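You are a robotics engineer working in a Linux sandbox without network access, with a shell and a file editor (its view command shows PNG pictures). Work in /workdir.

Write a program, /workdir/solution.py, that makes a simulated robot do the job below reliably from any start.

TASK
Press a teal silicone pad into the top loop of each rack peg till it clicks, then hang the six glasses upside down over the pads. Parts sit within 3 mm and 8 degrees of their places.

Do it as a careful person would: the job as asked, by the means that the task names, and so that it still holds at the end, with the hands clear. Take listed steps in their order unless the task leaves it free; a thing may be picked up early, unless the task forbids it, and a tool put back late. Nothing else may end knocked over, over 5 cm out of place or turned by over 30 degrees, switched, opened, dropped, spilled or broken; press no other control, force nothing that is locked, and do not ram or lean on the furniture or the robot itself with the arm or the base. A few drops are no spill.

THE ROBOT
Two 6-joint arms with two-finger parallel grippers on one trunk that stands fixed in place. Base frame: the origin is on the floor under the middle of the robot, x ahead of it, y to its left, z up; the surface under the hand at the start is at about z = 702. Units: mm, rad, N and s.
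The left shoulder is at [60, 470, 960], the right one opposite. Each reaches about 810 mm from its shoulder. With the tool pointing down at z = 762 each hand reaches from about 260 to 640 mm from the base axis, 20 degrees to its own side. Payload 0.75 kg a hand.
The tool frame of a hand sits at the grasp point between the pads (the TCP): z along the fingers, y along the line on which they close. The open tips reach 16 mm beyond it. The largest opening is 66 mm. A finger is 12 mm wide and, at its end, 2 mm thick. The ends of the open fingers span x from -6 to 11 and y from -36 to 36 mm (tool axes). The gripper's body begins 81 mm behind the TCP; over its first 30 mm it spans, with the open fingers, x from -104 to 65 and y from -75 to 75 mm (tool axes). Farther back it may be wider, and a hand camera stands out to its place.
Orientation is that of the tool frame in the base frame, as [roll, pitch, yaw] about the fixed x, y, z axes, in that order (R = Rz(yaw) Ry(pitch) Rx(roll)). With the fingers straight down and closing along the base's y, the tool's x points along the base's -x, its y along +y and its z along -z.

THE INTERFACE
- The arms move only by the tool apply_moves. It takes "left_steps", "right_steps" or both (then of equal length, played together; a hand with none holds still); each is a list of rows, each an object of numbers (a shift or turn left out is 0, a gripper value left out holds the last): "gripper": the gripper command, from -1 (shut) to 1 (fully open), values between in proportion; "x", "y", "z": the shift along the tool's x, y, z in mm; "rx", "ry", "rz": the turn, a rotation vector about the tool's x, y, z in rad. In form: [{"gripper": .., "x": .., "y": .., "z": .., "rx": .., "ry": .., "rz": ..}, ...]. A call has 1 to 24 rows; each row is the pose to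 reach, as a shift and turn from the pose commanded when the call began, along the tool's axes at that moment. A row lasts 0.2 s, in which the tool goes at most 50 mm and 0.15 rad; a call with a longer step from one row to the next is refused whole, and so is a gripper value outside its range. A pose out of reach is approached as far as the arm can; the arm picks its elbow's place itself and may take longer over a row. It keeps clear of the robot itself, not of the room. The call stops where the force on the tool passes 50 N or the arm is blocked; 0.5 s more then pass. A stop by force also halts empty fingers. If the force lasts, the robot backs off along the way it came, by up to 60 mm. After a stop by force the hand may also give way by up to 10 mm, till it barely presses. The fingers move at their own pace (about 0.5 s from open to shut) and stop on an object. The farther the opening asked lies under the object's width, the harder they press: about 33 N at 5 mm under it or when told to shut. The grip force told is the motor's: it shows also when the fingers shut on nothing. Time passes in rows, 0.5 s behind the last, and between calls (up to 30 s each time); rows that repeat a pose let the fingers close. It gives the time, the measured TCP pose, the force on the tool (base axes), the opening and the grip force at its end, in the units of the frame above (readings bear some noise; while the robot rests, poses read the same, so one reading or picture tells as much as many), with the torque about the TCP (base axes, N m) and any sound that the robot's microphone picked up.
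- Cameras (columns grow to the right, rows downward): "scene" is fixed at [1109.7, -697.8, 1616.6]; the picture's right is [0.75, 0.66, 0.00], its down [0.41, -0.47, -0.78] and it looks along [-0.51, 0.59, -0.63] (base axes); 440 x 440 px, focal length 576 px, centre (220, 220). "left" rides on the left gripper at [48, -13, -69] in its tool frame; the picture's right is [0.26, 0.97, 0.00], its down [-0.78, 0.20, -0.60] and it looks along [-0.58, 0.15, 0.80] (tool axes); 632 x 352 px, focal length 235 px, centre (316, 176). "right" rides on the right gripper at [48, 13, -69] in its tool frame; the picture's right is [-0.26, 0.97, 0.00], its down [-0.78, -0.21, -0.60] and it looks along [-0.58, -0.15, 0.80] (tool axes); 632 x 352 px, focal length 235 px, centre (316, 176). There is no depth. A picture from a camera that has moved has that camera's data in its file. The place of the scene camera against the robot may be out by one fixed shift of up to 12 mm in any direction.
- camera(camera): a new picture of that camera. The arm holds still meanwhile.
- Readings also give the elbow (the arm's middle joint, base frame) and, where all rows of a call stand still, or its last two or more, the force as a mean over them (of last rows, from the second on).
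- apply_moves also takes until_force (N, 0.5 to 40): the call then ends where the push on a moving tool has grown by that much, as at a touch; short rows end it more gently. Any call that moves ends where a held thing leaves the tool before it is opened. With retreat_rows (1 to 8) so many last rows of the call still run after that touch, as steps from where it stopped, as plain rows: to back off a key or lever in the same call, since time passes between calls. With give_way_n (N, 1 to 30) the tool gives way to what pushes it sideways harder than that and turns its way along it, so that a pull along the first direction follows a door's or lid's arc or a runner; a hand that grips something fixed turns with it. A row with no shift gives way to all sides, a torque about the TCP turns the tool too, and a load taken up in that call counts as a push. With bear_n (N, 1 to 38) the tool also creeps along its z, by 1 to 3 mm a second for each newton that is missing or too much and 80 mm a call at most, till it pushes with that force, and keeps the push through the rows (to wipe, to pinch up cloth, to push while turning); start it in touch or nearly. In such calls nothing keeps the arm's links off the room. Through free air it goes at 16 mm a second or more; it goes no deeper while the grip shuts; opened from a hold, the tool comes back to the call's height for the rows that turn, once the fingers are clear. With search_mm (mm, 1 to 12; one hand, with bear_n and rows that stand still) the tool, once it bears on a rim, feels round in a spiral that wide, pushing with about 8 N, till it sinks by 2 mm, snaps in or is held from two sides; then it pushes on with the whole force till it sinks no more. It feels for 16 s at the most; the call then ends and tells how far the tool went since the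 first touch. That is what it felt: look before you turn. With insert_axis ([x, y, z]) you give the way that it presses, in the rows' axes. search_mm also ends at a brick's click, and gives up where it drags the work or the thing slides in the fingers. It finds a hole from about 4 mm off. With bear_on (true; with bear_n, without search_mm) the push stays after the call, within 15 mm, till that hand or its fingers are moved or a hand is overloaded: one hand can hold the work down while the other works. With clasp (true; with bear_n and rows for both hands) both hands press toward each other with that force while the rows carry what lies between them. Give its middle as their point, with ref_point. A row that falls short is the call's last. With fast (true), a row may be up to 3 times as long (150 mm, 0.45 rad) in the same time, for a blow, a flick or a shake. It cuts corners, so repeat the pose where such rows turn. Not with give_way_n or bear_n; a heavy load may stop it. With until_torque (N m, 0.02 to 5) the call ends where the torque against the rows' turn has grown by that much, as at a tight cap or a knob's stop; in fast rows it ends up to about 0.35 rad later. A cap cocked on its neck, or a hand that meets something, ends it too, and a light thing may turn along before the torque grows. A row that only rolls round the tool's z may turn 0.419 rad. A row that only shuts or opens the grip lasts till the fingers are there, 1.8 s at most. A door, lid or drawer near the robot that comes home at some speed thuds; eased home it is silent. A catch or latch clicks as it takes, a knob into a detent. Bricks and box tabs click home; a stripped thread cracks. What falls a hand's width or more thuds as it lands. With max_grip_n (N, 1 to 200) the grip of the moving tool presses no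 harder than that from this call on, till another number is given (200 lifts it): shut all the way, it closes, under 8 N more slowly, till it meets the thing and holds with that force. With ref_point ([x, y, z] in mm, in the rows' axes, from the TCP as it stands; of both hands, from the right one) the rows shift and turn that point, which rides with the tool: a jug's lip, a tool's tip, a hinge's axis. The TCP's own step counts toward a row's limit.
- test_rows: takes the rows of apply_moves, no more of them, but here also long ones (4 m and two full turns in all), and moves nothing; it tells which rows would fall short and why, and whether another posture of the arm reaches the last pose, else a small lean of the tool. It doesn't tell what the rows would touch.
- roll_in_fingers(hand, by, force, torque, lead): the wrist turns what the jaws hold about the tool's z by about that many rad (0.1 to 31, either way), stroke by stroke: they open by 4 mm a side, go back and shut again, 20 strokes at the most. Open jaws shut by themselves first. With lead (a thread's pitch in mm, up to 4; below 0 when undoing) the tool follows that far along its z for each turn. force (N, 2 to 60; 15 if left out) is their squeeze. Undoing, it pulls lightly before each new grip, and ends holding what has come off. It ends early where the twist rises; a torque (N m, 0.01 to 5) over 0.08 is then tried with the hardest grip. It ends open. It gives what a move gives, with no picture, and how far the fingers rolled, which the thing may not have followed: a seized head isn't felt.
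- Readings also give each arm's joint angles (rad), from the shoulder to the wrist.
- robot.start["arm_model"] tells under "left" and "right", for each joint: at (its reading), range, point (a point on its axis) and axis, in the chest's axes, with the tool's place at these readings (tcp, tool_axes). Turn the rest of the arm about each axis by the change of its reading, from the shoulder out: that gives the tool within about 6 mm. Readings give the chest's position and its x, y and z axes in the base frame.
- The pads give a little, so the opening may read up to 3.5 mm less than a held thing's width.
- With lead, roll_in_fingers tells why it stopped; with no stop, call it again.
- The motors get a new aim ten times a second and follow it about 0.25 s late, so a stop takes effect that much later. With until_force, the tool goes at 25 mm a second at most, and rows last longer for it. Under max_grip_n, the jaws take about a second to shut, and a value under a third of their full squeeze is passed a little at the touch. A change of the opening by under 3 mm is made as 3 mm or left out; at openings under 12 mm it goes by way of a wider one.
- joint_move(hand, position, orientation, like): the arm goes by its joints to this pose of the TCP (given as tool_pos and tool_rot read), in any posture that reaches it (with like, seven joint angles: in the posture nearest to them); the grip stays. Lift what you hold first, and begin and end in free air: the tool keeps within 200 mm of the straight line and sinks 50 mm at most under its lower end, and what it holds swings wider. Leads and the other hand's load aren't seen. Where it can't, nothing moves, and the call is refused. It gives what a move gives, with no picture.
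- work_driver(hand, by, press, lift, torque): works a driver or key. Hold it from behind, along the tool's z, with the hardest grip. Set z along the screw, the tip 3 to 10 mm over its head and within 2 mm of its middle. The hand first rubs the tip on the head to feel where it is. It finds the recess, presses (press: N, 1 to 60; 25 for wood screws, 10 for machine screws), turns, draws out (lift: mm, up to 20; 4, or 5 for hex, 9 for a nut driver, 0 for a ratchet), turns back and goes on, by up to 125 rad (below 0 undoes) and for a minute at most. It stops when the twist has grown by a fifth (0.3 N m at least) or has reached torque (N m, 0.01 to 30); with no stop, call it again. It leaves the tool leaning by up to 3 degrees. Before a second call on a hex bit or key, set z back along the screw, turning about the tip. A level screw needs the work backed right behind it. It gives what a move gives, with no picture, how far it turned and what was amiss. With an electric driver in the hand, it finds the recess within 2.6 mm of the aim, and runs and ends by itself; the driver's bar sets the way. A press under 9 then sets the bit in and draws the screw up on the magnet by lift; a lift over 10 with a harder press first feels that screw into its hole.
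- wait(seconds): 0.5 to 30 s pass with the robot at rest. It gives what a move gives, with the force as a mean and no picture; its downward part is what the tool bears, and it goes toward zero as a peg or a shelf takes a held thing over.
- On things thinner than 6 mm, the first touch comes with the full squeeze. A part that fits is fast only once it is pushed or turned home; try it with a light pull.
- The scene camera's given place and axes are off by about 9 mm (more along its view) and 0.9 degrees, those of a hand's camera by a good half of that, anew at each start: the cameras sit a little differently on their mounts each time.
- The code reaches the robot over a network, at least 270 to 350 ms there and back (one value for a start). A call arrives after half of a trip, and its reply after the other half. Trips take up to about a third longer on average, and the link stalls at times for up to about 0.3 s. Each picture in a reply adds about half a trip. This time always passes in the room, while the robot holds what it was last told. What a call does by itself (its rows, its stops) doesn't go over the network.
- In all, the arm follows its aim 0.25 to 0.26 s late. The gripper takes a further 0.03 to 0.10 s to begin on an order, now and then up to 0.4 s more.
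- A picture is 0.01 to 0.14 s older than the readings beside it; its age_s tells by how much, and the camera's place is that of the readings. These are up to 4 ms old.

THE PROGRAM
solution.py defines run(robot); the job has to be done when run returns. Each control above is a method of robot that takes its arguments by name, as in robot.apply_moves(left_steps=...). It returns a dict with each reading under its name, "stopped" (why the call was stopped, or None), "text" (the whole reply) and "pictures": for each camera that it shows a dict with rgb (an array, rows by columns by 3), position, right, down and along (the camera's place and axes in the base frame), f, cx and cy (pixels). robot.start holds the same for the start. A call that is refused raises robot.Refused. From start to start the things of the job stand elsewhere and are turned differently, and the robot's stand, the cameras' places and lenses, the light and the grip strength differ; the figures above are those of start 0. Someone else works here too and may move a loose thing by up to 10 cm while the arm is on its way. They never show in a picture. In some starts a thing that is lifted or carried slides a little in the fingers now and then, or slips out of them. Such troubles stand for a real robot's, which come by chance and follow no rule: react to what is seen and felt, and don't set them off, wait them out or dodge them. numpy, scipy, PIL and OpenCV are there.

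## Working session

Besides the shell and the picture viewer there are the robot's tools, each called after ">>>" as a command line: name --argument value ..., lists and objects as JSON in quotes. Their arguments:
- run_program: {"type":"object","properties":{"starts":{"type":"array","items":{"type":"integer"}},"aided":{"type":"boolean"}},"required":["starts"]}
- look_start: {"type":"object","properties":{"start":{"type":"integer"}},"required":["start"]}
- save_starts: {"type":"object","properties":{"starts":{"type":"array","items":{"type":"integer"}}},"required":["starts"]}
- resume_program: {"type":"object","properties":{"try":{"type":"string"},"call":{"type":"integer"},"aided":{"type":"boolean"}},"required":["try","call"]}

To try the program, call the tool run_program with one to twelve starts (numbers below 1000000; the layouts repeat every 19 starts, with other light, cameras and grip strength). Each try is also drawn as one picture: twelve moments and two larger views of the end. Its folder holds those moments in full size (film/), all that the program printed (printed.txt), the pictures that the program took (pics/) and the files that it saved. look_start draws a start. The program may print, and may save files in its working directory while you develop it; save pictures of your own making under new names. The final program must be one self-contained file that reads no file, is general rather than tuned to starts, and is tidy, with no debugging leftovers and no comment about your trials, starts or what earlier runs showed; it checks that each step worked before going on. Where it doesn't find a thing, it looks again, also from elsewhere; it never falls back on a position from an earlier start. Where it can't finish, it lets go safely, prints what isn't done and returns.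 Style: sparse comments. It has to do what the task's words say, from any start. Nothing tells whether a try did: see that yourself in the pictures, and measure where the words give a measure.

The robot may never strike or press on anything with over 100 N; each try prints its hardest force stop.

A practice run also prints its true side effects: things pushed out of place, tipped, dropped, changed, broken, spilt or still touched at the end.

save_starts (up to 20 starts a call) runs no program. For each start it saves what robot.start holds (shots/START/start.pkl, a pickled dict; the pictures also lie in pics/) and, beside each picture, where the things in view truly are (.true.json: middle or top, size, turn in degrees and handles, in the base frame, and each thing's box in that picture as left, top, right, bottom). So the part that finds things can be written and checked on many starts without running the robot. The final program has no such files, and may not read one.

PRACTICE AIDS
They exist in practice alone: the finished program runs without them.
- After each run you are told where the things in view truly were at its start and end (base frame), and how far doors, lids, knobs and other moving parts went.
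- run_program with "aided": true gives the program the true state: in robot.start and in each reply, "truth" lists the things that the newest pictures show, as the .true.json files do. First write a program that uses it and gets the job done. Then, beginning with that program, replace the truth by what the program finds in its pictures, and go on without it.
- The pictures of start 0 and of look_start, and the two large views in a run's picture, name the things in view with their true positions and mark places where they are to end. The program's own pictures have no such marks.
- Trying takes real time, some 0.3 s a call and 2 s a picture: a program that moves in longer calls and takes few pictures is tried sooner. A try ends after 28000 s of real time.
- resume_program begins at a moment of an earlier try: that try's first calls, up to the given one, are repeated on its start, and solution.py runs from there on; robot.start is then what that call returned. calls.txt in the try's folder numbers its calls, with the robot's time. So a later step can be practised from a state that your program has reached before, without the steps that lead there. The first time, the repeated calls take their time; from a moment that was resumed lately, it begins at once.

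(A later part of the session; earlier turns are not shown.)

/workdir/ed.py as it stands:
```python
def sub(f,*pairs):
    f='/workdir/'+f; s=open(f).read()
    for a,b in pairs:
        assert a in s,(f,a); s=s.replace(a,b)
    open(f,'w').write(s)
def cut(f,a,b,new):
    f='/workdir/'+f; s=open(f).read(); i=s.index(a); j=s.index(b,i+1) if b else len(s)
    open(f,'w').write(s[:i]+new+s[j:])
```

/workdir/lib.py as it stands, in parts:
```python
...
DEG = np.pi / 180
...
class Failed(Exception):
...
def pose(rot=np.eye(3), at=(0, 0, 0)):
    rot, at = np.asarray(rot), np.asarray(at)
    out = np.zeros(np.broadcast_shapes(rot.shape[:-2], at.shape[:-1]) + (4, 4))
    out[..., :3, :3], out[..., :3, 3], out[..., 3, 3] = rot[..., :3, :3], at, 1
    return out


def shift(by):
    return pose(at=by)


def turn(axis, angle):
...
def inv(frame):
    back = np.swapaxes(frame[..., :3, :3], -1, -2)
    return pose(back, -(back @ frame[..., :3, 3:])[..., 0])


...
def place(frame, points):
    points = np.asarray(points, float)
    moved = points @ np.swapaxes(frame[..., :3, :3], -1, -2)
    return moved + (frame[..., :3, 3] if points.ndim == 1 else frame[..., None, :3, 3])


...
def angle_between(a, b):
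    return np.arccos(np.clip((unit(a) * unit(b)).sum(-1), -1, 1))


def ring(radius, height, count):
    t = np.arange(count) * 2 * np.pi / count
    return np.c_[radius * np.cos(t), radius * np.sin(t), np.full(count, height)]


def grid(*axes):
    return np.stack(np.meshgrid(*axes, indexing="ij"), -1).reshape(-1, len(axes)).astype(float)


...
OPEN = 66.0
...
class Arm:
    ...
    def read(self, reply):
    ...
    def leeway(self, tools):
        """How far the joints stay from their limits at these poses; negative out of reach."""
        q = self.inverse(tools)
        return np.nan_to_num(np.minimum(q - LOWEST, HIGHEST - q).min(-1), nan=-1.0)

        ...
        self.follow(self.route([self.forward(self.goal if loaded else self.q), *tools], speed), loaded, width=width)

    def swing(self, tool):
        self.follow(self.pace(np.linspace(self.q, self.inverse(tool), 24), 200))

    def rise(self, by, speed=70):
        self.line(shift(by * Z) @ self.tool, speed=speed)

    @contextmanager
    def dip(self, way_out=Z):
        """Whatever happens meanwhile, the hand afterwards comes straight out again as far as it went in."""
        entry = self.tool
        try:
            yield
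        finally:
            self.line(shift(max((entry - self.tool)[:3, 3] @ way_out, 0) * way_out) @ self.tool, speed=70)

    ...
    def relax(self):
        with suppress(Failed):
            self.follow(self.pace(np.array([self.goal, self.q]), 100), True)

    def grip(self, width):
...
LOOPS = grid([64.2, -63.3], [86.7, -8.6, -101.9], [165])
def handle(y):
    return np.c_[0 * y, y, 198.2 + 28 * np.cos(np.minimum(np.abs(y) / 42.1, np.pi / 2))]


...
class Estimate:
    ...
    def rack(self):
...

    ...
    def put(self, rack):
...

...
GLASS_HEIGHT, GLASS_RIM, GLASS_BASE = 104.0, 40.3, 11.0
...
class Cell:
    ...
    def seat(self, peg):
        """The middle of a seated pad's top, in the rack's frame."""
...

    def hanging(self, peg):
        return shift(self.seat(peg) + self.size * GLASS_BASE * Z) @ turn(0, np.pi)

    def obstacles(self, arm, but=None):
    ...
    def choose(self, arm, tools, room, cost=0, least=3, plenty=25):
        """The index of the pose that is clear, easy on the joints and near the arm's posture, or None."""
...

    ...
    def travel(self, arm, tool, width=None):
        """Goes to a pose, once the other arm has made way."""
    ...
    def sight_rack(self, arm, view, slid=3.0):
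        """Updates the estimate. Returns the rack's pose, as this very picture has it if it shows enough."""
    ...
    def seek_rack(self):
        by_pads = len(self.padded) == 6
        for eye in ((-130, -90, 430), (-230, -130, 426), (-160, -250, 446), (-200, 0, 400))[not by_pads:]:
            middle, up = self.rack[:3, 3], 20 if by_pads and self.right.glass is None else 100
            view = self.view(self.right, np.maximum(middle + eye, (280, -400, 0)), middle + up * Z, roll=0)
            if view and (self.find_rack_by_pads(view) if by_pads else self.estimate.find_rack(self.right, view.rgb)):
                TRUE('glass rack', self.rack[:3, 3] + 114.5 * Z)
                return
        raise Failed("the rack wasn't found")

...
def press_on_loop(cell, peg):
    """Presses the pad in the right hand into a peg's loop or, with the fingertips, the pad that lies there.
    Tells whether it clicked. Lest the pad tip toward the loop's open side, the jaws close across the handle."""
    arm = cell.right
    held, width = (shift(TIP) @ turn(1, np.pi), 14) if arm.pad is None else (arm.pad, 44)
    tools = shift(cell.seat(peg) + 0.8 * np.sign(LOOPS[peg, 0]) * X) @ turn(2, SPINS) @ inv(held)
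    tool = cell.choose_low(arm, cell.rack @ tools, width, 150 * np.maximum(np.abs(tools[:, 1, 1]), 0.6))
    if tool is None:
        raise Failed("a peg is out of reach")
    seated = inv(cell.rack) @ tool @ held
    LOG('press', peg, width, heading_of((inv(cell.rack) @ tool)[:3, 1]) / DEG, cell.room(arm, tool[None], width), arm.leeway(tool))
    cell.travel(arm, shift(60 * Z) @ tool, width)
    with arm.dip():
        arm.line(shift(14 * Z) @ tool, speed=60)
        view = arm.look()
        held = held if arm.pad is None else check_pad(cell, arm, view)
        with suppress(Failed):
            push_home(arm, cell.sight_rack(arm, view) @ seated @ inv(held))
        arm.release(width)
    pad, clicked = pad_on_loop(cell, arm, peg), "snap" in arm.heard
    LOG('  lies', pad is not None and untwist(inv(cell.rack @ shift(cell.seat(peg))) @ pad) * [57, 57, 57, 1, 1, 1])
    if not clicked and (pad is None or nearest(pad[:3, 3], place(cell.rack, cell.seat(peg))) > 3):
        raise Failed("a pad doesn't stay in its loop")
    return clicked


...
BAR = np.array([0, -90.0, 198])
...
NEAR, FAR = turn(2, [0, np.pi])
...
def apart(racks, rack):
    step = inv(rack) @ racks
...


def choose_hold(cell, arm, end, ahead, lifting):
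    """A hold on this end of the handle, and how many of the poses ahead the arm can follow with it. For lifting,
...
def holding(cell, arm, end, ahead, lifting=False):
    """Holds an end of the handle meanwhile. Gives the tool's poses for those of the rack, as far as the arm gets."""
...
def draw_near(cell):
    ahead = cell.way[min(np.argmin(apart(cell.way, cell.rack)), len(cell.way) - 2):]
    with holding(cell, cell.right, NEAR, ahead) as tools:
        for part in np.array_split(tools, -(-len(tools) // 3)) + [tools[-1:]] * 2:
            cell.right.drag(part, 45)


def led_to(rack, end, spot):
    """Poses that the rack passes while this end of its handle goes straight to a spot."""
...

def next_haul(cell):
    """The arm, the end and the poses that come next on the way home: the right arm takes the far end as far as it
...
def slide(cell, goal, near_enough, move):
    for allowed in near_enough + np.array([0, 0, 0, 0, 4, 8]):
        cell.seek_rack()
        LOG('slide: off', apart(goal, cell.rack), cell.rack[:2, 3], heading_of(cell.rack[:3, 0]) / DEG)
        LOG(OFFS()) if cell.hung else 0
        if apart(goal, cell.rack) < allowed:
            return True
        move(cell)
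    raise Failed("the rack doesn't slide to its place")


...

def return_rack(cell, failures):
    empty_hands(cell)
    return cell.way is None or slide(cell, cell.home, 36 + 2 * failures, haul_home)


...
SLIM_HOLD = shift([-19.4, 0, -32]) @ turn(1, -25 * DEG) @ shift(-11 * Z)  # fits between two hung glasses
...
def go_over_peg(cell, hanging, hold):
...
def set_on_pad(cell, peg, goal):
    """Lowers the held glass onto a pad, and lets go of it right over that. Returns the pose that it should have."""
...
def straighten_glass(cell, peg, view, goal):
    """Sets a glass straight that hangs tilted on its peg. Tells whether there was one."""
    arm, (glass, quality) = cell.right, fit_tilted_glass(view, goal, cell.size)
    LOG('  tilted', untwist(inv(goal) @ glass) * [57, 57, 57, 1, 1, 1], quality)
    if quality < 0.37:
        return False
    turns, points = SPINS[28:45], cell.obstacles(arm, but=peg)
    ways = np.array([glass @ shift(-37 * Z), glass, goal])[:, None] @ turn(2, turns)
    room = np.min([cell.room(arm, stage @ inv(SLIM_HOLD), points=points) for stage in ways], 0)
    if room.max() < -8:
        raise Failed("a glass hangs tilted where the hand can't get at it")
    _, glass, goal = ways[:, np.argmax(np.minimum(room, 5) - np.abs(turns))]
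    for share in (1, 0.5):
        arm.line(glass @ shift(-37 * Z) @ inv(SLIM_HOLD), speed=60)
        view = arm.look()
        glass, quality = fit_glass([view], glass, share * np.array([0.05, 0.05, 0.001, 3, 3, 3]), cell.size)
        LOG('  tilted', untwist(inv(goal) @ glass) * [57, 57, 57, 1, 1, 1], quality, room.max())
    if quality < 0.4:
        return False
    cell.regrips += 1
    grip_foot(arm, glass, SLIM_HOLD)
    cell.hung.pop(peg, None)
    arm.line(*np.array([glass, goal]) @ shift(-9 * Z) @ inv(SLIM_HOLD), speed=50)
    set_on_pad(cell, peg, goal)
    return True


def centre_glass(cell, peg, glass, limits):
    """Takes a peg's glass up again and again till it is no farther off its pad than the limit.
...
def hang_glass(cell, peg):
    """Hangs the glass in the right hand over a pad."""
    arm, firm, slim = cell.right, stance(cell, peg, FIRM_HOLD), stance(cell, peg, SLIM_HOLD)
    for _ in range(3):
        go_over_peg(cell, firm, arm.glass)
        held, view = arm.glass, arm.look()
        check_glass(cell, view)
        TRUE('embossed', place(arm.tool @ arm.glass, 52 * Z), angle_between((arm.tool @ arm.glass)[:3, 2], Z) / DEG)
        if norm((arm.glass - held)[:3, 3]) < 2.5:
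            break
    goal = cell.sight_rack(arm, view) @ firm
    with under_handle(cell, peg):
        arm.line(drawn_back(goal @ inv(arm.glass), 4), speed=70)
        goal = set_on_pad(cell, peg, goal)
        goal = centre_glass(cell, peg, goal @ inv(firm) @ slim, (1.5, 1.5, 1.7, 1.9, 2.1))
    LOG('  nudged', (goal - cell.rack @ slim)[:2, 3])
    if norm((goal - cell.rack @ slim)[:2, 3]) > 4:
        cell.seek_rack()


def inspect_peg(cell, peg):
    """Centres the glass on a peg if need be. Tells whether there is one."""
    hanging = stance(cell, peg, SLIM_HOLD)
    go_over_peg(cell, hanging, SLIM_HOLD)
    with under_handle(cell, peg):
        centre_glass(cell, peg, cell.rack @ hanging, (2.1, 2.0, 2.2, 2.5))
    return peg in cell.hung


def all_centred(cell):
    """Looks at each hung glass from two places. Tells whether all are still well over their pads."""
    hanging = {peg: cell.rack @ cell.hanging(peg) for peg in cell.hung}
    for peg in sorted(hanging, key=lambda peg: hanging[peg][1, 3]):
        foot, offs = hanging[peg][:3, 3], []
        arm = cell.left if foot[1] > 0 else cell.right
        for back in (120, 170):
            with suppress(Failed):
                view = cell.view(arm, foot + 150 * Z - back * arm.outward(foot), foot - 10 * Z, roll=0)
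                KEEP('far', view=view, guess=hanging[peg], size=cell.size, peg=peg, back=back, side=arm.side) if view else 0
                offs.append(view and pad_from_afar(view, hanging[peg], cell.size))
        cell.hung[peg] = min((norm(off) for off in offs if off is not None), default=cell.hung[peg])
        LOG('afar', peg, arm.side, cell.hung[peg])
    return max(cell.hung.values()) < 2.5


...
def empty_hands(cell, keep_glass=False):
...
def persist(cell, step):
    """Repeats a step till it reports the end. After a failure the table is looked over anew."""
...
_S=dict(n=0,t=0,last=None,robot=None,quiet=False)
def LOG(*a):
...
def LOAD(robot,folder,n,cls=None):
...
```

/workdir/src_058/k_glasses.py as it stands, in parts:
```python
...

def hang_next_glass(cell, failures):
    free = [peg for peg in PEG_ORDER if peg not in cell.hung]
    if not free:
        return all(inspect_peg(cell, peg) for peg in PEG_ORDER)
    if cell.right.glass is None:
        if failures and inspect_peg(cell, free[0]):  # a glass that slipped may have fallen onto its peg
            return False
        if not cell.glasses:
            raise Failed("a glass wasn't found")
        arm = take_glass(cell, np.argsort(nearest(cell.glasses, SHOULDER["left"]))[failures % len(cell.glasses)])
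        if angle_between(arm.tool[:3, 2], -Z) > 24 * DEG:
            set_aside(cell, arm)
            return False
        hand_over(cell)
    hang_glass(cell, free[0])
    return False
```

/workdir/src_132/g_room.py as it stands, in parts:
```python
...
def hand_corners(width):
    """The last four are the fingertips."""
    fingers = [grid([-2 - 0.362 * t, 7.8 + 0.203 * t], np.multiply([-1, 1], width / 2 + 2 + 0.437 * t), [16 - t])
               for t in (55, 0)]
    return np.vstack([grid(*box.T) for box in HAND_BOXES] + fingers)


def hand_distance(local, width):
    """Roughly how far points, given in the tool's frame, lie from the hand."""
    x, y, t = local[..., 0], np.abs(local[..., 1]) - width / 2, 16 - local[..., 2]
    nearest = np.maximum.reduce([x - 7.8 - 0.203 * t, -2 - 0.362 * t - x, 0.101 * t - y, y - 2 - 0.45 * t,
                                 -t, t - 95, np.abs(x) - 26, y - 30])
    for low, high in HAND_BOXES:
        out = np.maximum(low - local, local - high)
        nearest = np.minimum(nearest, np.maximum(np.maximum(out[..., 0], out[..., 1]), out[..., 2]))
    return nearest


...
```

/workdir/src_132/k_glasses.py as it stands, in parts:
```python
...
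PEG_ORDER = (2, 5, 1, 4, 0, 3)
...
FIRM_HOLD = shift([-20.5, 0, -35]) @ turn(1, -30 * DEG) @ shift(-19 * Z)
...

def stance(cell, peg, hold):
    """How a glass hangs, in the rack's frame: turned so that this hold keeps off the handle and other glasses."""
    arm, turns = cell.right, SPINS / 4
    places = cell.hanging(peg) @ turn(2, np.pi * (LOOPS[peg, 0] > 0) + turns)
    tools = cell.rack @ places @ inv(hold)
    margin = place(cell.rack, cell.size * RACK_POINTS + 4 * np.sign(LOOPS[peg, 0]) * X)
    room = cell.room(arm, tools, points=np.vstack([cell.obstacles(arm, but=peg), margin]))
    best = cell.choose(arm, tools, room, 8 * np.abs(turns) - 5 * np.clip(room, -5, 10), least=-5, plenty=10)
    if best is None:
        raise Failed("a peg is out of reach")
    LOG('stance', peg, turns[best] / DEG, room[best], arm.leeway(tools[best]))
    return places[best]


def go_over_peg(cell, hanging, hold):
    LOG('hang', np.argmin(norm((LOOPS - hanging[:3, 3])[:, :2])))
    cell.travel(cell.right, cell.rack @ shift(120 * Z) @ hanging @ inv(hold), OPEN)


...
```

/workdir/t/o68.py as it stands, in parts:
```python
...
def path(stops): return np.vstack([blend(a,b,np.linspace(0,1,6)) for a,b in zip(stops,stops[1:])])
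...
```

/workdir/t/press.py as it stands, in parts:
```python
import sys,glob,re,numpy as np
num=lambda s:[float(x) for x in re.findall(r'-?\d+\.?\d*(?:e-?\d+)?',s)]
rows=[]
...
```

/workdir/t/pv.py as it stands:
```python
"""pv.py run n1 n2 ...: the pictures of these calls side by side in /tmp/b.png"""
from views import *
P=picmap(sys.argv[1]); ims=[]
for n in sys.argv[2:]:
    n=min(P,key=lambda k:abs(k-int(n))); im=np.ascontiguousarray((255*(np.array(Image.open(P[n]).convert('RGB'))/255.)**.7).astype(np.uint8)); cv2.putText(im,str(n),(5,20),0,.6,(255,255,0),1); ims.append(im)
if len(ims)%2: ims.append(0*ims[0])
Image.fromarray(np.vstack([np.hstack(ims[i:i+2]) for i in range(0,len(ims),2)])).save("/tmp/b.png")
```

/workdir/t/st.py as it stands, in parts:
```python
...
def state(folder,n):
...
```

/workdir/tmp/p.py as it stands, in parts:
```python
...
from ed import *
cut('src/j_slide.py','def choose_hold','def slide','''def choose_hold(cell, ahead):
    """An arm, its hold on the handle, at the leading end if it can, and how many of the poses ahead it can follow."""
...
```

```bash
cd /workdir && ./L 132_start134 | awk '$1>=150 && $1<=228 || $1>=433 && $1<=545' | grep -v 'settle\|foot\|rim \|between\|gripped\|held' | cut -c1-190 | head -50; echo; ./L 132_start129 | awk '$1>=640 && $1<=700' | cut -c1-170 | head -20
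```

```text
153 345 survey 6 pads [[259.0, 7.0], [259.0, -61.0], [258.0, -323.0], [363.0, -399.0], [272.0, -392.0], [282.0, -455.0]] glasses [[420.0, 170.0], [376.0, 386.0], [700.0, 
153 345 in the way [] []
155 349 find [30, 145, 144, 56]
155 349 slide: off 175.64 [544.49 -71.94] -2.38
155 349 hold right -89.46 -5.0 0.0 90.0 24.72 16 16 [570.65 365.54]
176 394 find [180, 44, 29, 37]
176 394 slide: off 66.93 [441.33 -205.24] -80.67
176 394 hold right -89.46 0.0 0.0 90.0 24.88 2 2 [374.6 365.54]
185 412 FAILED the right arm can't reach
187 415 find [36, 164, 162, 36]
214 469 survey 12 pads [[363.0, -400.0], [273.0, -393.0], [258.0, -62.0], [258.0, -324.0], [282.0, -456.0], [258.0, 7.0], [499.0, -159.0]] glasses [[420.0, 170.0], [552.0
217 476 find [33, 170, 169, 35]
217 476 slide: off 67.99 [442.66 -205.35] -80.6
217 476 hold right -89.57 0.0 0.0 90.0 24.92 2 2 [374.49 365.43]
226 494 FAILED the right arm can't reach
228 496 find [35, 177, 175, 36]
433 905 FAILED the right arm can't reach
435 908 find [29, 151, 150, 40]
435 908 slide: off 166.68 [440.94 -203.71] -81.25
435 908 hold right 89.8 -45.0 30.0 -90.0 7.61 18 19 [546.8 661.79]
453 954 down 10.86 0.87 [7.08 8.69]
459 969 find [30, 176, 177, 35]
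459 969 slide: off 72.31 [472.77 -57.88] -43.94
459 969 hold right -89.78 -35.0 0.0 90.0 24.49 12 12 [493.52 562.17]
473 1002 down 11.41 0.01 [8.48 -1.08]
478 1011 find [43, 159, 158, 50]
478 1011 slide: off 18.83 [554.34 -66.13] -13.5
511 1089 survey 12 pads [[259.0, 8.0], [258.0, -61.0], [533.0, 9.0], [258.0, -324.0], [363.0, -399.0], [281.0, -458.0], [272.0, -393.0]] glasses [[376.0, 386.0], [420.0, 
511 1089 in the way [2] []
511 1089 FAILED a pad lies where no hand can get at it
513 1094 find [40, 155, 153, 46]
538 1145 survey 12 pads [[259.0, 8.0], [258.0, -61.0], [258.0, -324.0], [363.0, -400.0], [282.0, -458.0], [273.0, -394.0], [531.0, 11.0]] glasses [[420.0, 172.0], [376.0,
538 1145 in the way [] []

642 1420 rim [653. 205. 701.25] [(([1. , 1. , -3.01]), 0.6)]
644 1423 rim [654. 206. 698.23] [(([0.25, -0.5 , 0. ]), 0.57)]
646 1426 rim [654. 206. 698.23] [(([1. , -0.5, 0. ]), 0.53)]
652 1437 pinch 3.6
652 1437 handover 280.0 60.0 205 80.0 15.0 0.48 [0.39 0.62 2.28 1.88 1.72 -1.32] [0.99 0.74 1.55 1.74 0.95 -0.62]
653 1439 ! left hand out of reach, approached as far as the arm can row 4 (row 4: the arm is stretched; short by 8.0 mm and 0.017 rad)
654 1441 ! left hand out of reach, approached as far as the arm can row 5 (row 5: the arm is stretched; short by 3.0 mm and 0.052 rad)
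654 1441 offered 3.6
654 1441 FAILED the right arm finds no clear way
654 1441 aside [412. 213. 698.23] lean 3.74
664 1465 by pads [0. 0. -0.15 -0.16 0.11 0. ] [0.9]
670 1476 survey 3 pads [] glasses [[412.0, 214.0]]
670 1476 stance 3 -22.5 4.0 0.68
670 1476 hang 3
676 1490 hung [-9.56 -18.1 -2.35] [-1.92 -0.11] 0.18 off None
676 1490 tilted [-14.96 22.85 0.82 -13.42 -4.72 -4.79] 0.17
678 1497 glass [411.5 214. 698.23] left lean 4.01
682 1508 rim [411.5 214. 698.23] [(([0.25, -1.25, 0. ]), 0.56)]
684 1511 rim [411.75 212.75 698.23] [(([0.25, -0.5 , 0. ]), 0.43)]
686 1514 rim [411.75 212.75 698.23] [(([-0.5 , 0.25, 0. ]), 0.37)]
```

```bash
cd /workdir && python t/pv.py 132_start134 155 158 176 187; sed -n '155,177p' runs/132_start134/calls.txt | tr '\n' ';'; ./L 132_start134 | awk '$1>=538 && $1<=570' | cut -c1-150 | head; grep -h -A1 'slide: off' runs/13[02]*/log.txt | grep 'slide: off' | awk '$1>120 && $1<330' | sed 's/  */ /g' | awk '$5<100' | cut -c1-60 | tr '\n' ';'
```

```text
155 349.7 s camera;156 353.6 s apply_moves;157 354.0 s camera;158 356.5 s apply_moves;159 358.0 s apply_moves;160 359.4 s apply_moves;161 361.7 s apply_moves;162 363.1 s apply_moves;163 365.0 s apply_moves;164 369.0 s apply_moves;165 372.1 s apply_moves;166 374.7 s apply_moves;167 377.2 s apply_moves;168 379.4 s apply_moves;169 381.7 s apply_moves;170 383.8 s apply_moves;171 385.4 s apply_moves;172 386.8 s apply_moves;173 388.7 s apply_moves;174 391.1 s apply_moves;175 393.7 s apply_moves;176 394.0 s camera;177 397.6 s apply_moves;538 1145 survey 12 pads [[259.0, 8.0], [258.0, -61.0], [258.0, -324.0], [363.0, -400.0], [282.0, -458.0], [273.0, -394.0], [531.0, 11.0]] glasses [[42
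538 1145 in the way [] []
555 1187 survey 6 pads [[259.0, 8.0], [274.0, -393.0], [258.0, -62.0], [363.0, -400.0], [258.0, -324.0], [283.0, -454.0]] glasses [[420.0, 172.0], [37
555 1187 in the way [] []
557 1192 find [38, 157, 156, 46]
557 1192 slide: off 187.43 [554.65 -65.97] -13.46
557 1192 hold right -89.91 -5.0 0.0 90.0 24.88 16 16 [570.39 365.08]
190 444 slide: off 9.25 [ 387.84 -158.55] -44.28;198 444 slide: off 7.16 [ 379.68 -225.92] -27.18;235 525 slide: off 8.7 [ 379.14 -225.81] -27.59;225 501 slide: off 2.63 [ 395.36 -165.53] -47.73;176 395 slide: off 3.7 [ 396.73 -169.51] -49.31;182 423 slide: off 2.13 [ 396.57 -232.4 ] -47.6;209 447 slide: off 7.41 [ 374.47 -225.84] -24.72;192 422 slide: off 3.31 [ 385.5 -231.05] -31.48;207 467 slide: off 5.5 [ 387.38 -228.87] -31.46;235 548 slide: off 7.96 [ 365.99 -219.19] -17.81;217 492 slide: off 34.72 [ 352.49 -238.07] -32.88;230 520 slide: off 2.31 [ 384.12 -230.55] -29.75;205 472 slide: off 26.0 [ 368.75 -238.86] -35.75;221 504 slide: off 3.88 [ 391. -236.58] -36.77;220 484 slide: off 8.67 [ 381.21 -189.32] -32.52;215 494 slide: off 35.5 [ 350.41 -243.84] -28.28;228 522 slide: off 2.5 [ 380.13 -228.96] -26.75;236 533 slide: off 4.47 [ 387.54 -228.38] -32.2;200 448 slide: off 11.62 [ 376.8 -223.05] -27.99;176 394 slide: off 66.93 [ 441.33 -205.24] -80.67;217 476 slide: off 67.99 [ 442.66 -205.35] -80.6;258 557 slide: off 67.67 [ 442.78 -204.74] -80.75;298 638 slide: off 66.96 [ 441.98 -204.57] -80.85;256 617 slide: off 5.12 [ 364.33 -220.06] -15.08;199 456 slide: off 3.74 [ 394.06 -162.33] -46.6;221 504 slide: off 7.33 [ 380.68 -225.95] -28.14;
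```

View /tmp/b.png

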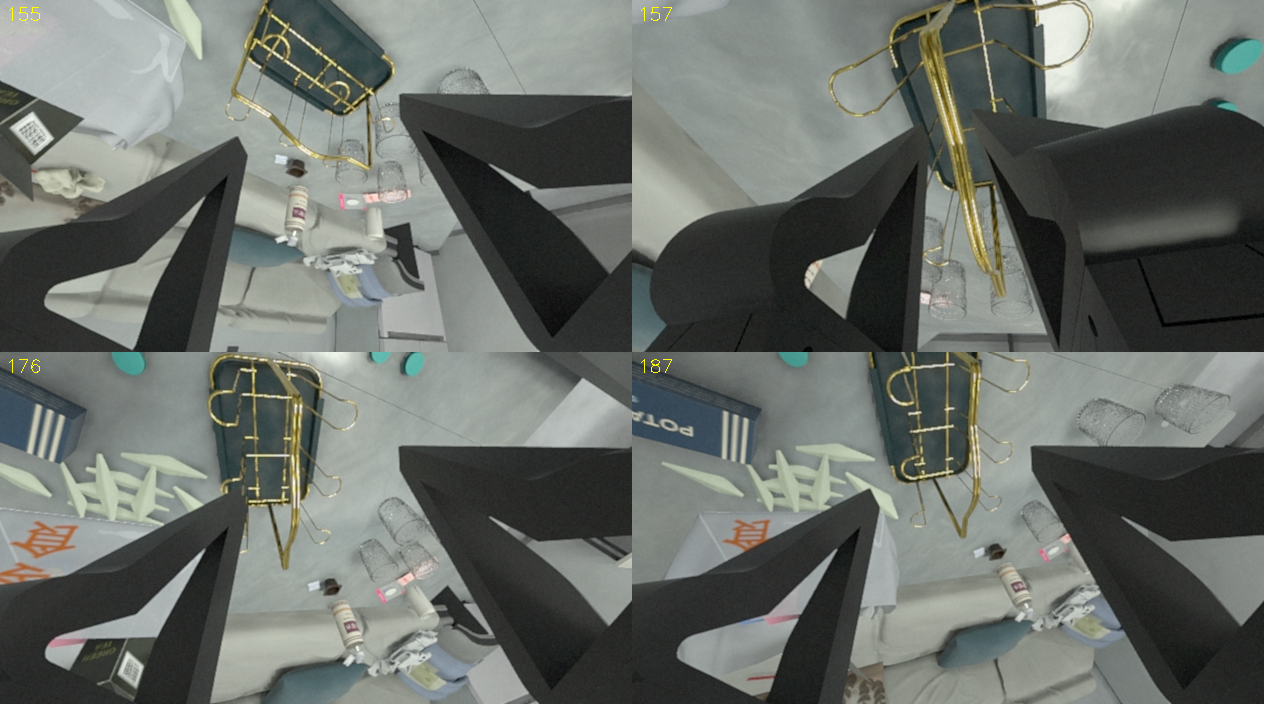

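```bash
cd /workdir && cat > /tmp/e.py <<'EOF'
import sys; sys.path.insert(0,'/workdir')
from ed import *
sub('src/g_room.py',('''[x - 7.8 - 0.203 * t, -2 - 0.362 * t - x, 0.101 * t - y, y - 2 - 0.45 * t,
                                 -t, t - 95, np.abs(x) - 26, y - 30]''','''[x - 7.8 - 0.31 * t, -2 - 0.39 * t - x, 0.101 * t - y, y - 2 - 0.43 * t,
                                 -t, t - 95, np.abs(x) - 27.5, y - 27]'''),
('''grid([-2 - 0.362 * t, 7.8 + 0.203 * t], np.multiply([-1, 1], width / 2 + 2 + 0.437 * t), [16 - t])
               for t in (55, 0)]''','''grid([-2 - 0.39 * t, 7.8 + 0.31 * t], np.multiply([-1, 1], width / 2 + 2 + 0.43 * t), [16 - t])
               for t in (60, 0)]'''))
cut('src/k_glasses.py','def stance(','def go_over_peg','''def stance(cell, peg, hold):
    """How a glass hangs, in the rack's frame: turned so that this hold keeps off the other glasses, but not so far
    that a finger's shoulder would come under the handle."""
    arm, turns = cell.right, np.arange(-12, 13) * DEG
    places = cell.hanging(peg) @ turn(2, np.pi * (LOOPS[peg, 0] > 0) + turns)
    tools = cell.rack @ places @ inv(hold)
    room = cell.room(arm, tools, points=cell.obstacles(arm, but=peg))
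    best = cell.choose(arm, tools, room, 30 * np.abs(turns), least=-6, plenty=10)
    if best is None:
        raise Failed("a peg is out of reach")
    LOG('stance', peg, turns[best] / DEG, room[best], arm.leeway(tools[best]))
    return places[best]


''')
EOF
python /tmp/e.py && python build.py && cd t && cat > o82.py <<'EOF'
from views import *
import re,lib
for d in sorted(glob.glob('/workdir/runs/13[02]_*')):
    run=os.path.basename(d); log=open(d+'/log.txt').read().splitlines()
    sv=[(int(l.split()[3]),l.split()[4]) for l in log if ' SAVED ' in l]
    out=[]; lib.LOG=lambda *a: out.append(a)
    for n in [n for n,t in sv if t=='hang_next_glass'][:1]:
        c=state(run,n); c.at_work='left'
        for peg in PEG_ORDER:
            try: stance(c,peg,FIRM_HOLD)
            except Failed: out.append((0,peg,99,0,0))
            c.hung[peg]=1
    s=' '.join('%d/%.0f/%.2f'%a[2:] for a in out); out.clear()
    R=[n for n,t in sv if t=='return_rack']
    c=state(run,R[0]); h=[]
    for i,l in enumerate(log):
        if 'slide: off' in l and int(l.split()[0])>R[0] and ' hold ' in log[i+1]:
            v=[float(x) for x in re.findall(r'-?\d+\.?\d*',l.split('off')[1])]; c.estimate.put(pose(turn(2,v[3]*DEG),(v[1],v[2],0)))
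            if apart(c.home,c.rack)<36: continue
            arm,end,ahead=next_haul(c); c.at_work='left' if arm is c.right else 'right'; o=log[i+1].split()
            try: choose_hold(c,arm,end,ahead,True); a=out[-1]; h.append('%s %d,%d,%d r%.0f n%d (%.0f,%.0f r%.0f n%s)'%(a[1][0],a[3],a[4],a[5],a[6],a[7],float(o[5]),float(o[6]),float(o[8]),o[9]))
            except Failed: h.append('FAIL '+' '.join(o[3:11]))
    print(run[-3:],s,'\n    ',' | '.join(h[:4]))
EOF
python o82.py
```

```text
118 0/14/0.87 0/13/0.86 0/-2/0.65 0/-2/0.67 0/0/0.33 0/0/0.37 
     r -35,20,90 r11 n11 (-35,20 r10 n11) | l -35,-10,-90 r11 n8 (-35,-10 r10 n8) | r -35,0,90 r11 n15 (-35,0 r10 n15)
119 0/14/0.85 0/14/0.57 0/-2/0.68 0/-2/0.67 0/0/0.43 0/0/0.72 
     r -35,20,90 r11 n20 (-35,20 r10 n20) | l -35,-10,-90 r11 n9 (-35,-10 r10 n9) | r -35,10,90 r10 n12 (-35,10 r10 n12)
120 0/14/0.85 0/13/0.53 0/-2/0.68 0/-2/0.64 0/0/0.43 0/0/0.72 
     r -35,20,90 r11 n20 (-40,20 r7 n21) | l -35,-10,-90 r11 n14 (-35,-10 r10 n14) | r -29,29,90 r10 n12 (-40,20 r6 n12)
121 0/14/0.87 0/13/0.88 0/-2/0.67 0/-2/0.66 0/0/0.37 0/0/0.36 
     r -35,20,90 r11 n11 (35,30 r7 n13) | r -35,-10,90 r12 n15 (-35,-10 r11 n15)
122 0/14/0.91 0/13/0.91 0/-2/0.68 0/-2/0.67 0/0/0.37 0/0/0.36 
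     r -29,20,90 r12 n10 (40,30 r7 n11) | r -35,-10,90 r12 n16 (-35,-10 r11 n16)
123 0/14/0.96 0/13/0.81 0/-2/0.74 0/-2/0.82 0/0/0.47 0/0/0.56 
     r -35,20,90 r11 n14 (-35,20 r10 n14) | r -35,-10,90 r12 n12 (-35,-10 r11 n12)
124 0/14/0.82 0/13/0.53 0/-2/0.65 0/-2/0.65 0/0/0.42 0/0/0.72 
     r -35,20,90 r11 n20 (-40,20 r7 n21) | l -35,-10,-90 r11 n10 (-35,-10 r10 n10) | r -35,10,90 r10 n11 (-35,10 r9 n11)
125 0/14/0.88 0/13/0.63 0/-2/0.69 0/-2/0.73 0/0/0.44 0/0/0.70 
     r -35,20,90 r11 n18 (-35,20 r10 n18) | r -35,-10,90 r12 n13 (-35,-10 r11 n13)
126 0/14/0.84 0/14/0.57 0/-2/0.66 0/-2/0.68 0/0/0.40 0/0/0.65 
     r -35,20,90 r11 n18 (-35,20 r10 n18) | l -35,-10,-90 r11 n10 (-35,-10 r10 n10) | r -35,10,90 r10 n12 (-35,10 r10 n12)
127 0/12/0.80 0/12/0.44 0/-3/0.65 0/-3/0.56 0/-1/0.42 0/-1/0.71 
     r -25,20,-90 r13 n26 (-25,20 r14 n26) | l -35,0,-90 r23 n13 (-35,0 r24 n13) | r -35,20,90 r9 n9 (-35,20 r8 n9) | r -45,20,90 r11 n23 (-45,20 r14 n23)
128 0/14/0.81 0/13/0.54 0/-2/0.64 0/-2/0.65 0/0/0.38 0/0/0.66 
     r -35,20,90 r11 n19 (-35,20 r10 n19) | l -35,-10,-90 r11 n9 (-35,-10 r10 n9) | r -35,0,90 r11 n10 (-35,0 r10 n10)
129 0/14/0.85 0/14/0.64 0/-2/0.66 0/-2/0.74 0/0/0.40 0/0/0.64 
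     r -35,20,90 r11 n19 (-35,20 r10 n19) | l -35,-10,-90 r11 n9 (-35,-10 r10 n9) | r -35,10,90 r10 n13 (-35,10 r10 n13)
130 0/14/0.83 0/14/0.71 0/-1/0.63 0/-1/0.82 0/1/0.34 0/1/0.55 
     r -35,20,90 r11 n15 (-35,20 r10 n15) | l -35,-10,-90 r11 n8 (-35,-10 r10 n8) | r -35,0,90 r11 n12 (-35,0 r10 n12)
131 0/11/0.83 0/11/0.52 0/-3/0.66 0/-3/0.63 0/-1/0.42 0/-1/0.72 
     r -35,20,90 r10 n20 (-35,20 r9 n20) | l -35,-10,-90 r11 n7 (-35,-10 r10 n7) | r -35,0,90 r10 n11 (-35,0 r10 n11) | r -35,20,90 r10 n20 (-30,20 r11 n20)
132 0/14/0.86 0/13/0.67 0/-2/0.67 0/-2/0.77 0/0/0.41 0/0/0.66 
     r -35,20,90 r11 n17 (-35,20 r10 n17) | r -35,-10,90 r12 n13 (-35,-10 r11 n13)
133 0/14/0.84 0/14/0.58 0/-2/0.67 0/-2/0.69 0/0/0.42 0/0/0.69 
     r -35,20,90 r11 n19 (-35,20 r10 n19) | l -35,-10,-90 r11 n10 (-35,-10 r10 n10) | r -35,10,90 r10 n12 (-35,10 r10 n12)
134 0/14/0.89 0/14/0.85 0/-1/0.65 0/-1/0.69 0/1/0.32 0/1/0.38 
     r -45,29,-90 r8 n18 (-45,30 r8 n18) | r -35,0,90 r24 n12 (-35,0 r24 n12) | r -45,29,-90 r8 n17 (0,0 r25 n2) | r -35,20,90 r13 n10 (-35,20 r10 n10)
135 0/14/0.79 0/13/0.41 0/-2/0.64 0/-2/0.53 0/0/0.42 0/0/0.68 
     r -35,20,90 r11 n23 (-35,20 r10 n23) | l -35,-10,-90 r11 n13 (-35,-10 r10 n13) | r -29,29,90 r9 n10 (-30,30 r9 n10)
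136 0/14/0.89 0/13/0.90 0/-2/0.66 0/-2/0.67 0/0/0.34 0/0/0.36 
     r -40,29,-90 r7 n12 (-35,20 r10 n10) | r -35,-10,90 r12 n16 (-35,-10 r11 n16)
139 0/14/0.85 0/13/0.53 0/-2/0.68 0/-2/0.64 0/0/0.43 0/0/0.72 
     
```

```bash
cd /workdir && cat > /tmp/e.py <<'EOF'
import sys; sys.path.insert(0,'/workdir')
from ed import *
cut('src/k_glasses.py','def stance(','@contextmanager','''def go_over_peg(cell, peg, hold):
    LOG('hang', peg)
    cell.travel(cell.right, cell.rack @ shift(120 * Z) @ cell.hanging(peg) @ inv(hold), OPEN)


''')
sub('src/k_glasses.py',('''    arm, firm, slim = cell.right, stance(cell, peg, FIRM_HOLD), stance(cell, peg, SLIM_HOLD)
''','''    arm = cell.right
'''),('go_over_peg(cell, firm, arm.glass)','go_over_peg(cell, peg, arm.glass)'),
('cell.sight_rack(arm, view) @ firm','cell.sight_rack(arm, view) @ cell.hanging(peg)'),
('''        goal = set_on_pad(cell, peg, goal)
        goal = centre_glass(cell, peg, goal @ inv(firm) @ slim, (1.5, 1.5, 1.7, 1.9, 2.1))''','''        goal = centre_glass(cell, peg, set_on_pad(cell, peg, goal), (1.5, 1.5, 1.7, 1.9, 2.1))'''),
('cell.rack @ slim','cell.rack @ cell.hanging(peg)'),
('''    hanging = stance(cell, peg, SLIM_HOLD)
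    go_over_peg(cell, hanging, SLIM_HOLD)''','''    go_over_peg(cell, peg, SLIM_HOLD)'''),('cell.rack @ hanging,','cell.rack @ cell.hanging(peg),'),
('SPINS[28:45]','SPINS[32:41]'))
sub('src/h_cell.py',('''    def hanging(self, peg):
        return shift(self.seat(peg) + self.size * GLASS_BASE * Z) @ turn(0, np.pi)''','''    def hanging(self, peg):
        """A hung glass's pose, with its x toward the handle: a hand that comes askew would hook under that."""
        return shift(self.seat(peg) + self.size * GLASS_BASE * Z) @ turn(int(LOOPS[peg, 0] > 0), np.pi)'''),
('''        for eye in ((-130, -90, 430), (-230, -130, 426), (-160, -250, 446), (-200, 0, 400))[not by_pads:]:
            middle, up = self.rack[:3, 3], 20''','''        eyes = ((-130, -90, 430), (-230, -130, 426), (-160, -250, 446), (-200, 0, 400))[not by_pads:]
        for aside, eye in [(0, eye) for eye in eyes] + [(aside, eyes[0]) for aside in ring(-100, 0, 4)]:
            middle, up = self.rack[:3, 3] + aside, 20'''))
sub('src/z_run.py',('''    with suppress(Failed):
        cell.seek_rack()
''','''    try:
        cell.seek_rack()
    except Failed:
        empty_hands(cell)
        cell.seek_rack()
'''))
sub('src/j_slide.py',('''    ahead = cell.way[min(np.argmin(apart(cell.way, cell.rack)), len(cell.way) - 2):]
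    with holding(cell, cell.right, NEAR, ahead) as tools:''','''    """Leads the rack on along its way or, if it has swung off that, its far end back."""
    gaps = apart(cell.way, cell.rack)
    end, ahead = NEAR, cell.way[min(np.argmin(gaps), len(gaps) - 2):]
    if gaps[-1] < 100 and angle_between(ahead[0, :3, 0], cell.rack[:3, 0]) > 22 * DEG:
        end, ahead = FAR, led_to(cell.rack, FAR, place(ahead[0] @ FAR, BAR))
    with holding(cell, cell.right, end, ahead) as tools:'''))
EOF
python /tmp/e.py && cat > t/e51.py <<'EOF'
def _run(robot):
    cell=LOAD(robot,'132_start134',STATE); _S['W']=np.eye(4); cell.at_work='right'
    cell.estimate.put(pose(turn(2,-80.6*DEG),(441,-205,cell.table)))
    persist(cell,bring_rack)
EOF
ls runs/132_start134/state_1[5-9]*; sed -i 's/STATE/185/' t/e51.py; python build.py t/e51.py; grep SAVED runs/132_start131/log.txt | grep hang_next | head -4; python -c "
from lib import *
print(np.allclose(turn(0,np.pi)@turn(2,np.pi),turn(1,np.pi)))"
```

```text
runs/132_start134/state_153.pkl
runs/132_start134/state_185.pkl
364 798 SAVED 364 hang_next_glass
410 906 SAVED 410 hang_next_glass
457 1018 SAVED 457 hang_next_glass
508 1147 SAVED 508 hang_next_glass
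True
```

>>> resume_program --try "132_start134" --call 185 --aided true

```text
start 134: the program ran to its end; ended at 479 s after 33 calls; force stops 0; side effects: drip tray was pushed out of place; picture: runs/135_start134/film.png
truly, at the start (base frame, mm): embossed glass middle [371.0, 392.0, 764.0], turned 136.0 degrees; embossed glass middle [561.0, 312.0, 764.0], turned 93.0 degrees; embossed glass middle [418.0, 177.0, 764.0], turned 144.0 degrees; embossed glass middle [552.0, 142.0, 764.0], turned 24.0 degrees; embossed glass middle [695.0, 306.0, 764.0], turned 107.0 degrees; embossed glass middle [699.0, 152.0, 764.0], turned 84.0 degrees; silicone pad middle [366.0, -76.0, 720.0], turned -110.0 degrees; silicone pad middle [368.0, -395.0, 720.0], turned 88.0 degrees; silicone pad middle [212.0, -242.0, 720.0], turned -22.0 degrees; silicone pad middle [454.0, -246.0, 720.0], turned 103.0 degrees; silicone pad middle [386.0, -332.0, 720.0], turned -69.0 degrees; silicone pad middle [396.0, -205.0, 720.0], turned -6.0 degrees; glass rack middle [546.0, -65.0, 826.0], turned -91.0 degrees; drip tray middle [546.0, -65.0, 720.0], turned -91.0 degrees
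truly, at the end (base frame, mm): embossed glass middle [371.0, 392.0, 764.0], turned 136.0 degrees; embossed glass middle [561.0, 312.0, 764.0], turned 93.0 degrees; embossed glass middle [418.0, 177.0, 764.0], turned 144.0 degrees; embossed glass middle [552.0, 142.0, 764.0], turned 24.0 degrees; embossed glass middle [695.0, 306.0, 764.0], turned 107.0 degrees; embossed glass middle [699.0, 152.0, 764.0], turned 84.0 degrees; silicone pad middle [288.0, -455.0, 720.0], turned 175.0 degrees; silicone pad middle [368.0, -395.0, 720.0], turned 88.0 degrees; silicone pad middle [262.0, -321.0, 720.0], turned -36.0 degrees; silicone pad middle [277.0, -390.0, 720.0], turned 126.0 degrees; silicone pad middle [259.0, -59.0, 720.0], turned -170.0 degrees; silicone pad middle [258.0, 10.0, 720.0], turned 104.0 degrees; glass rack middle [393.0, -156.0, 826.0], turned -132.0 degrees; drip tray middle [394.0, -155.0, 720.0], turned -132.0 degrees; folded paper middle [516.0, -364.0, 717.0], its own corners [[521.0, -301.0, 725.0], [505.0, -426.0, 712.0], [512.0, -427.0, 712.0], [526.0, -301.0, 725.0]], 100% lying open; tea box flap middle [743.0, -377.0, 1001.0], turned to 127.9 degrees (shut 0.0, open 160.0)
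truly, parts that move: tea box flap turns from 0 (shut) to 160 (open) degrees: 127.9 at the start, 127.9 to 127.9 on the way, 127.9 at the end
```

```bash
cd /workdir; ./L 135
```

```text
/workdir/runs/135_start134
188 416 find [36, 178, 181, 38]
188 416 true glass rack [446.0, -200.0, 826.0] est-true [-3.1 -5.48 2.16] tilt 0 yaw -170.0
188 416 slide: off 68.25 [442.9 -205.48] -80.63
188 416 hold right 89.57 0.0 0.0 90.0 20.4 13 13 [547.72 552.74]
205 452 find [29, 158, 157, 36]
205 452 true glass rack [398.0, -137.0, 826.0] est-true [-3.78 -4.43 2.16] tilt 0 yaw -138.0
205 452 slide: off 18.32 [394.22 -141.43] -49.18
205 452 hold right -89.56 0.0 0.0 90.0 24.23 2 2 [374.5 365.44]
218 478 find [28, 176, 176, 36]
218 478 true glass rack [393.0, -156.0, 826.0] est-true [-3.33 -4.7 1.76] tilt 0 yaw -132.0
218 478 slide: off 2.84 [389.67 -160.7 ] -42.68
```

```bash
cd /workdir && python build.py && rm -rf src_136 && cp -r src src_136
```

```text
(no output)
```

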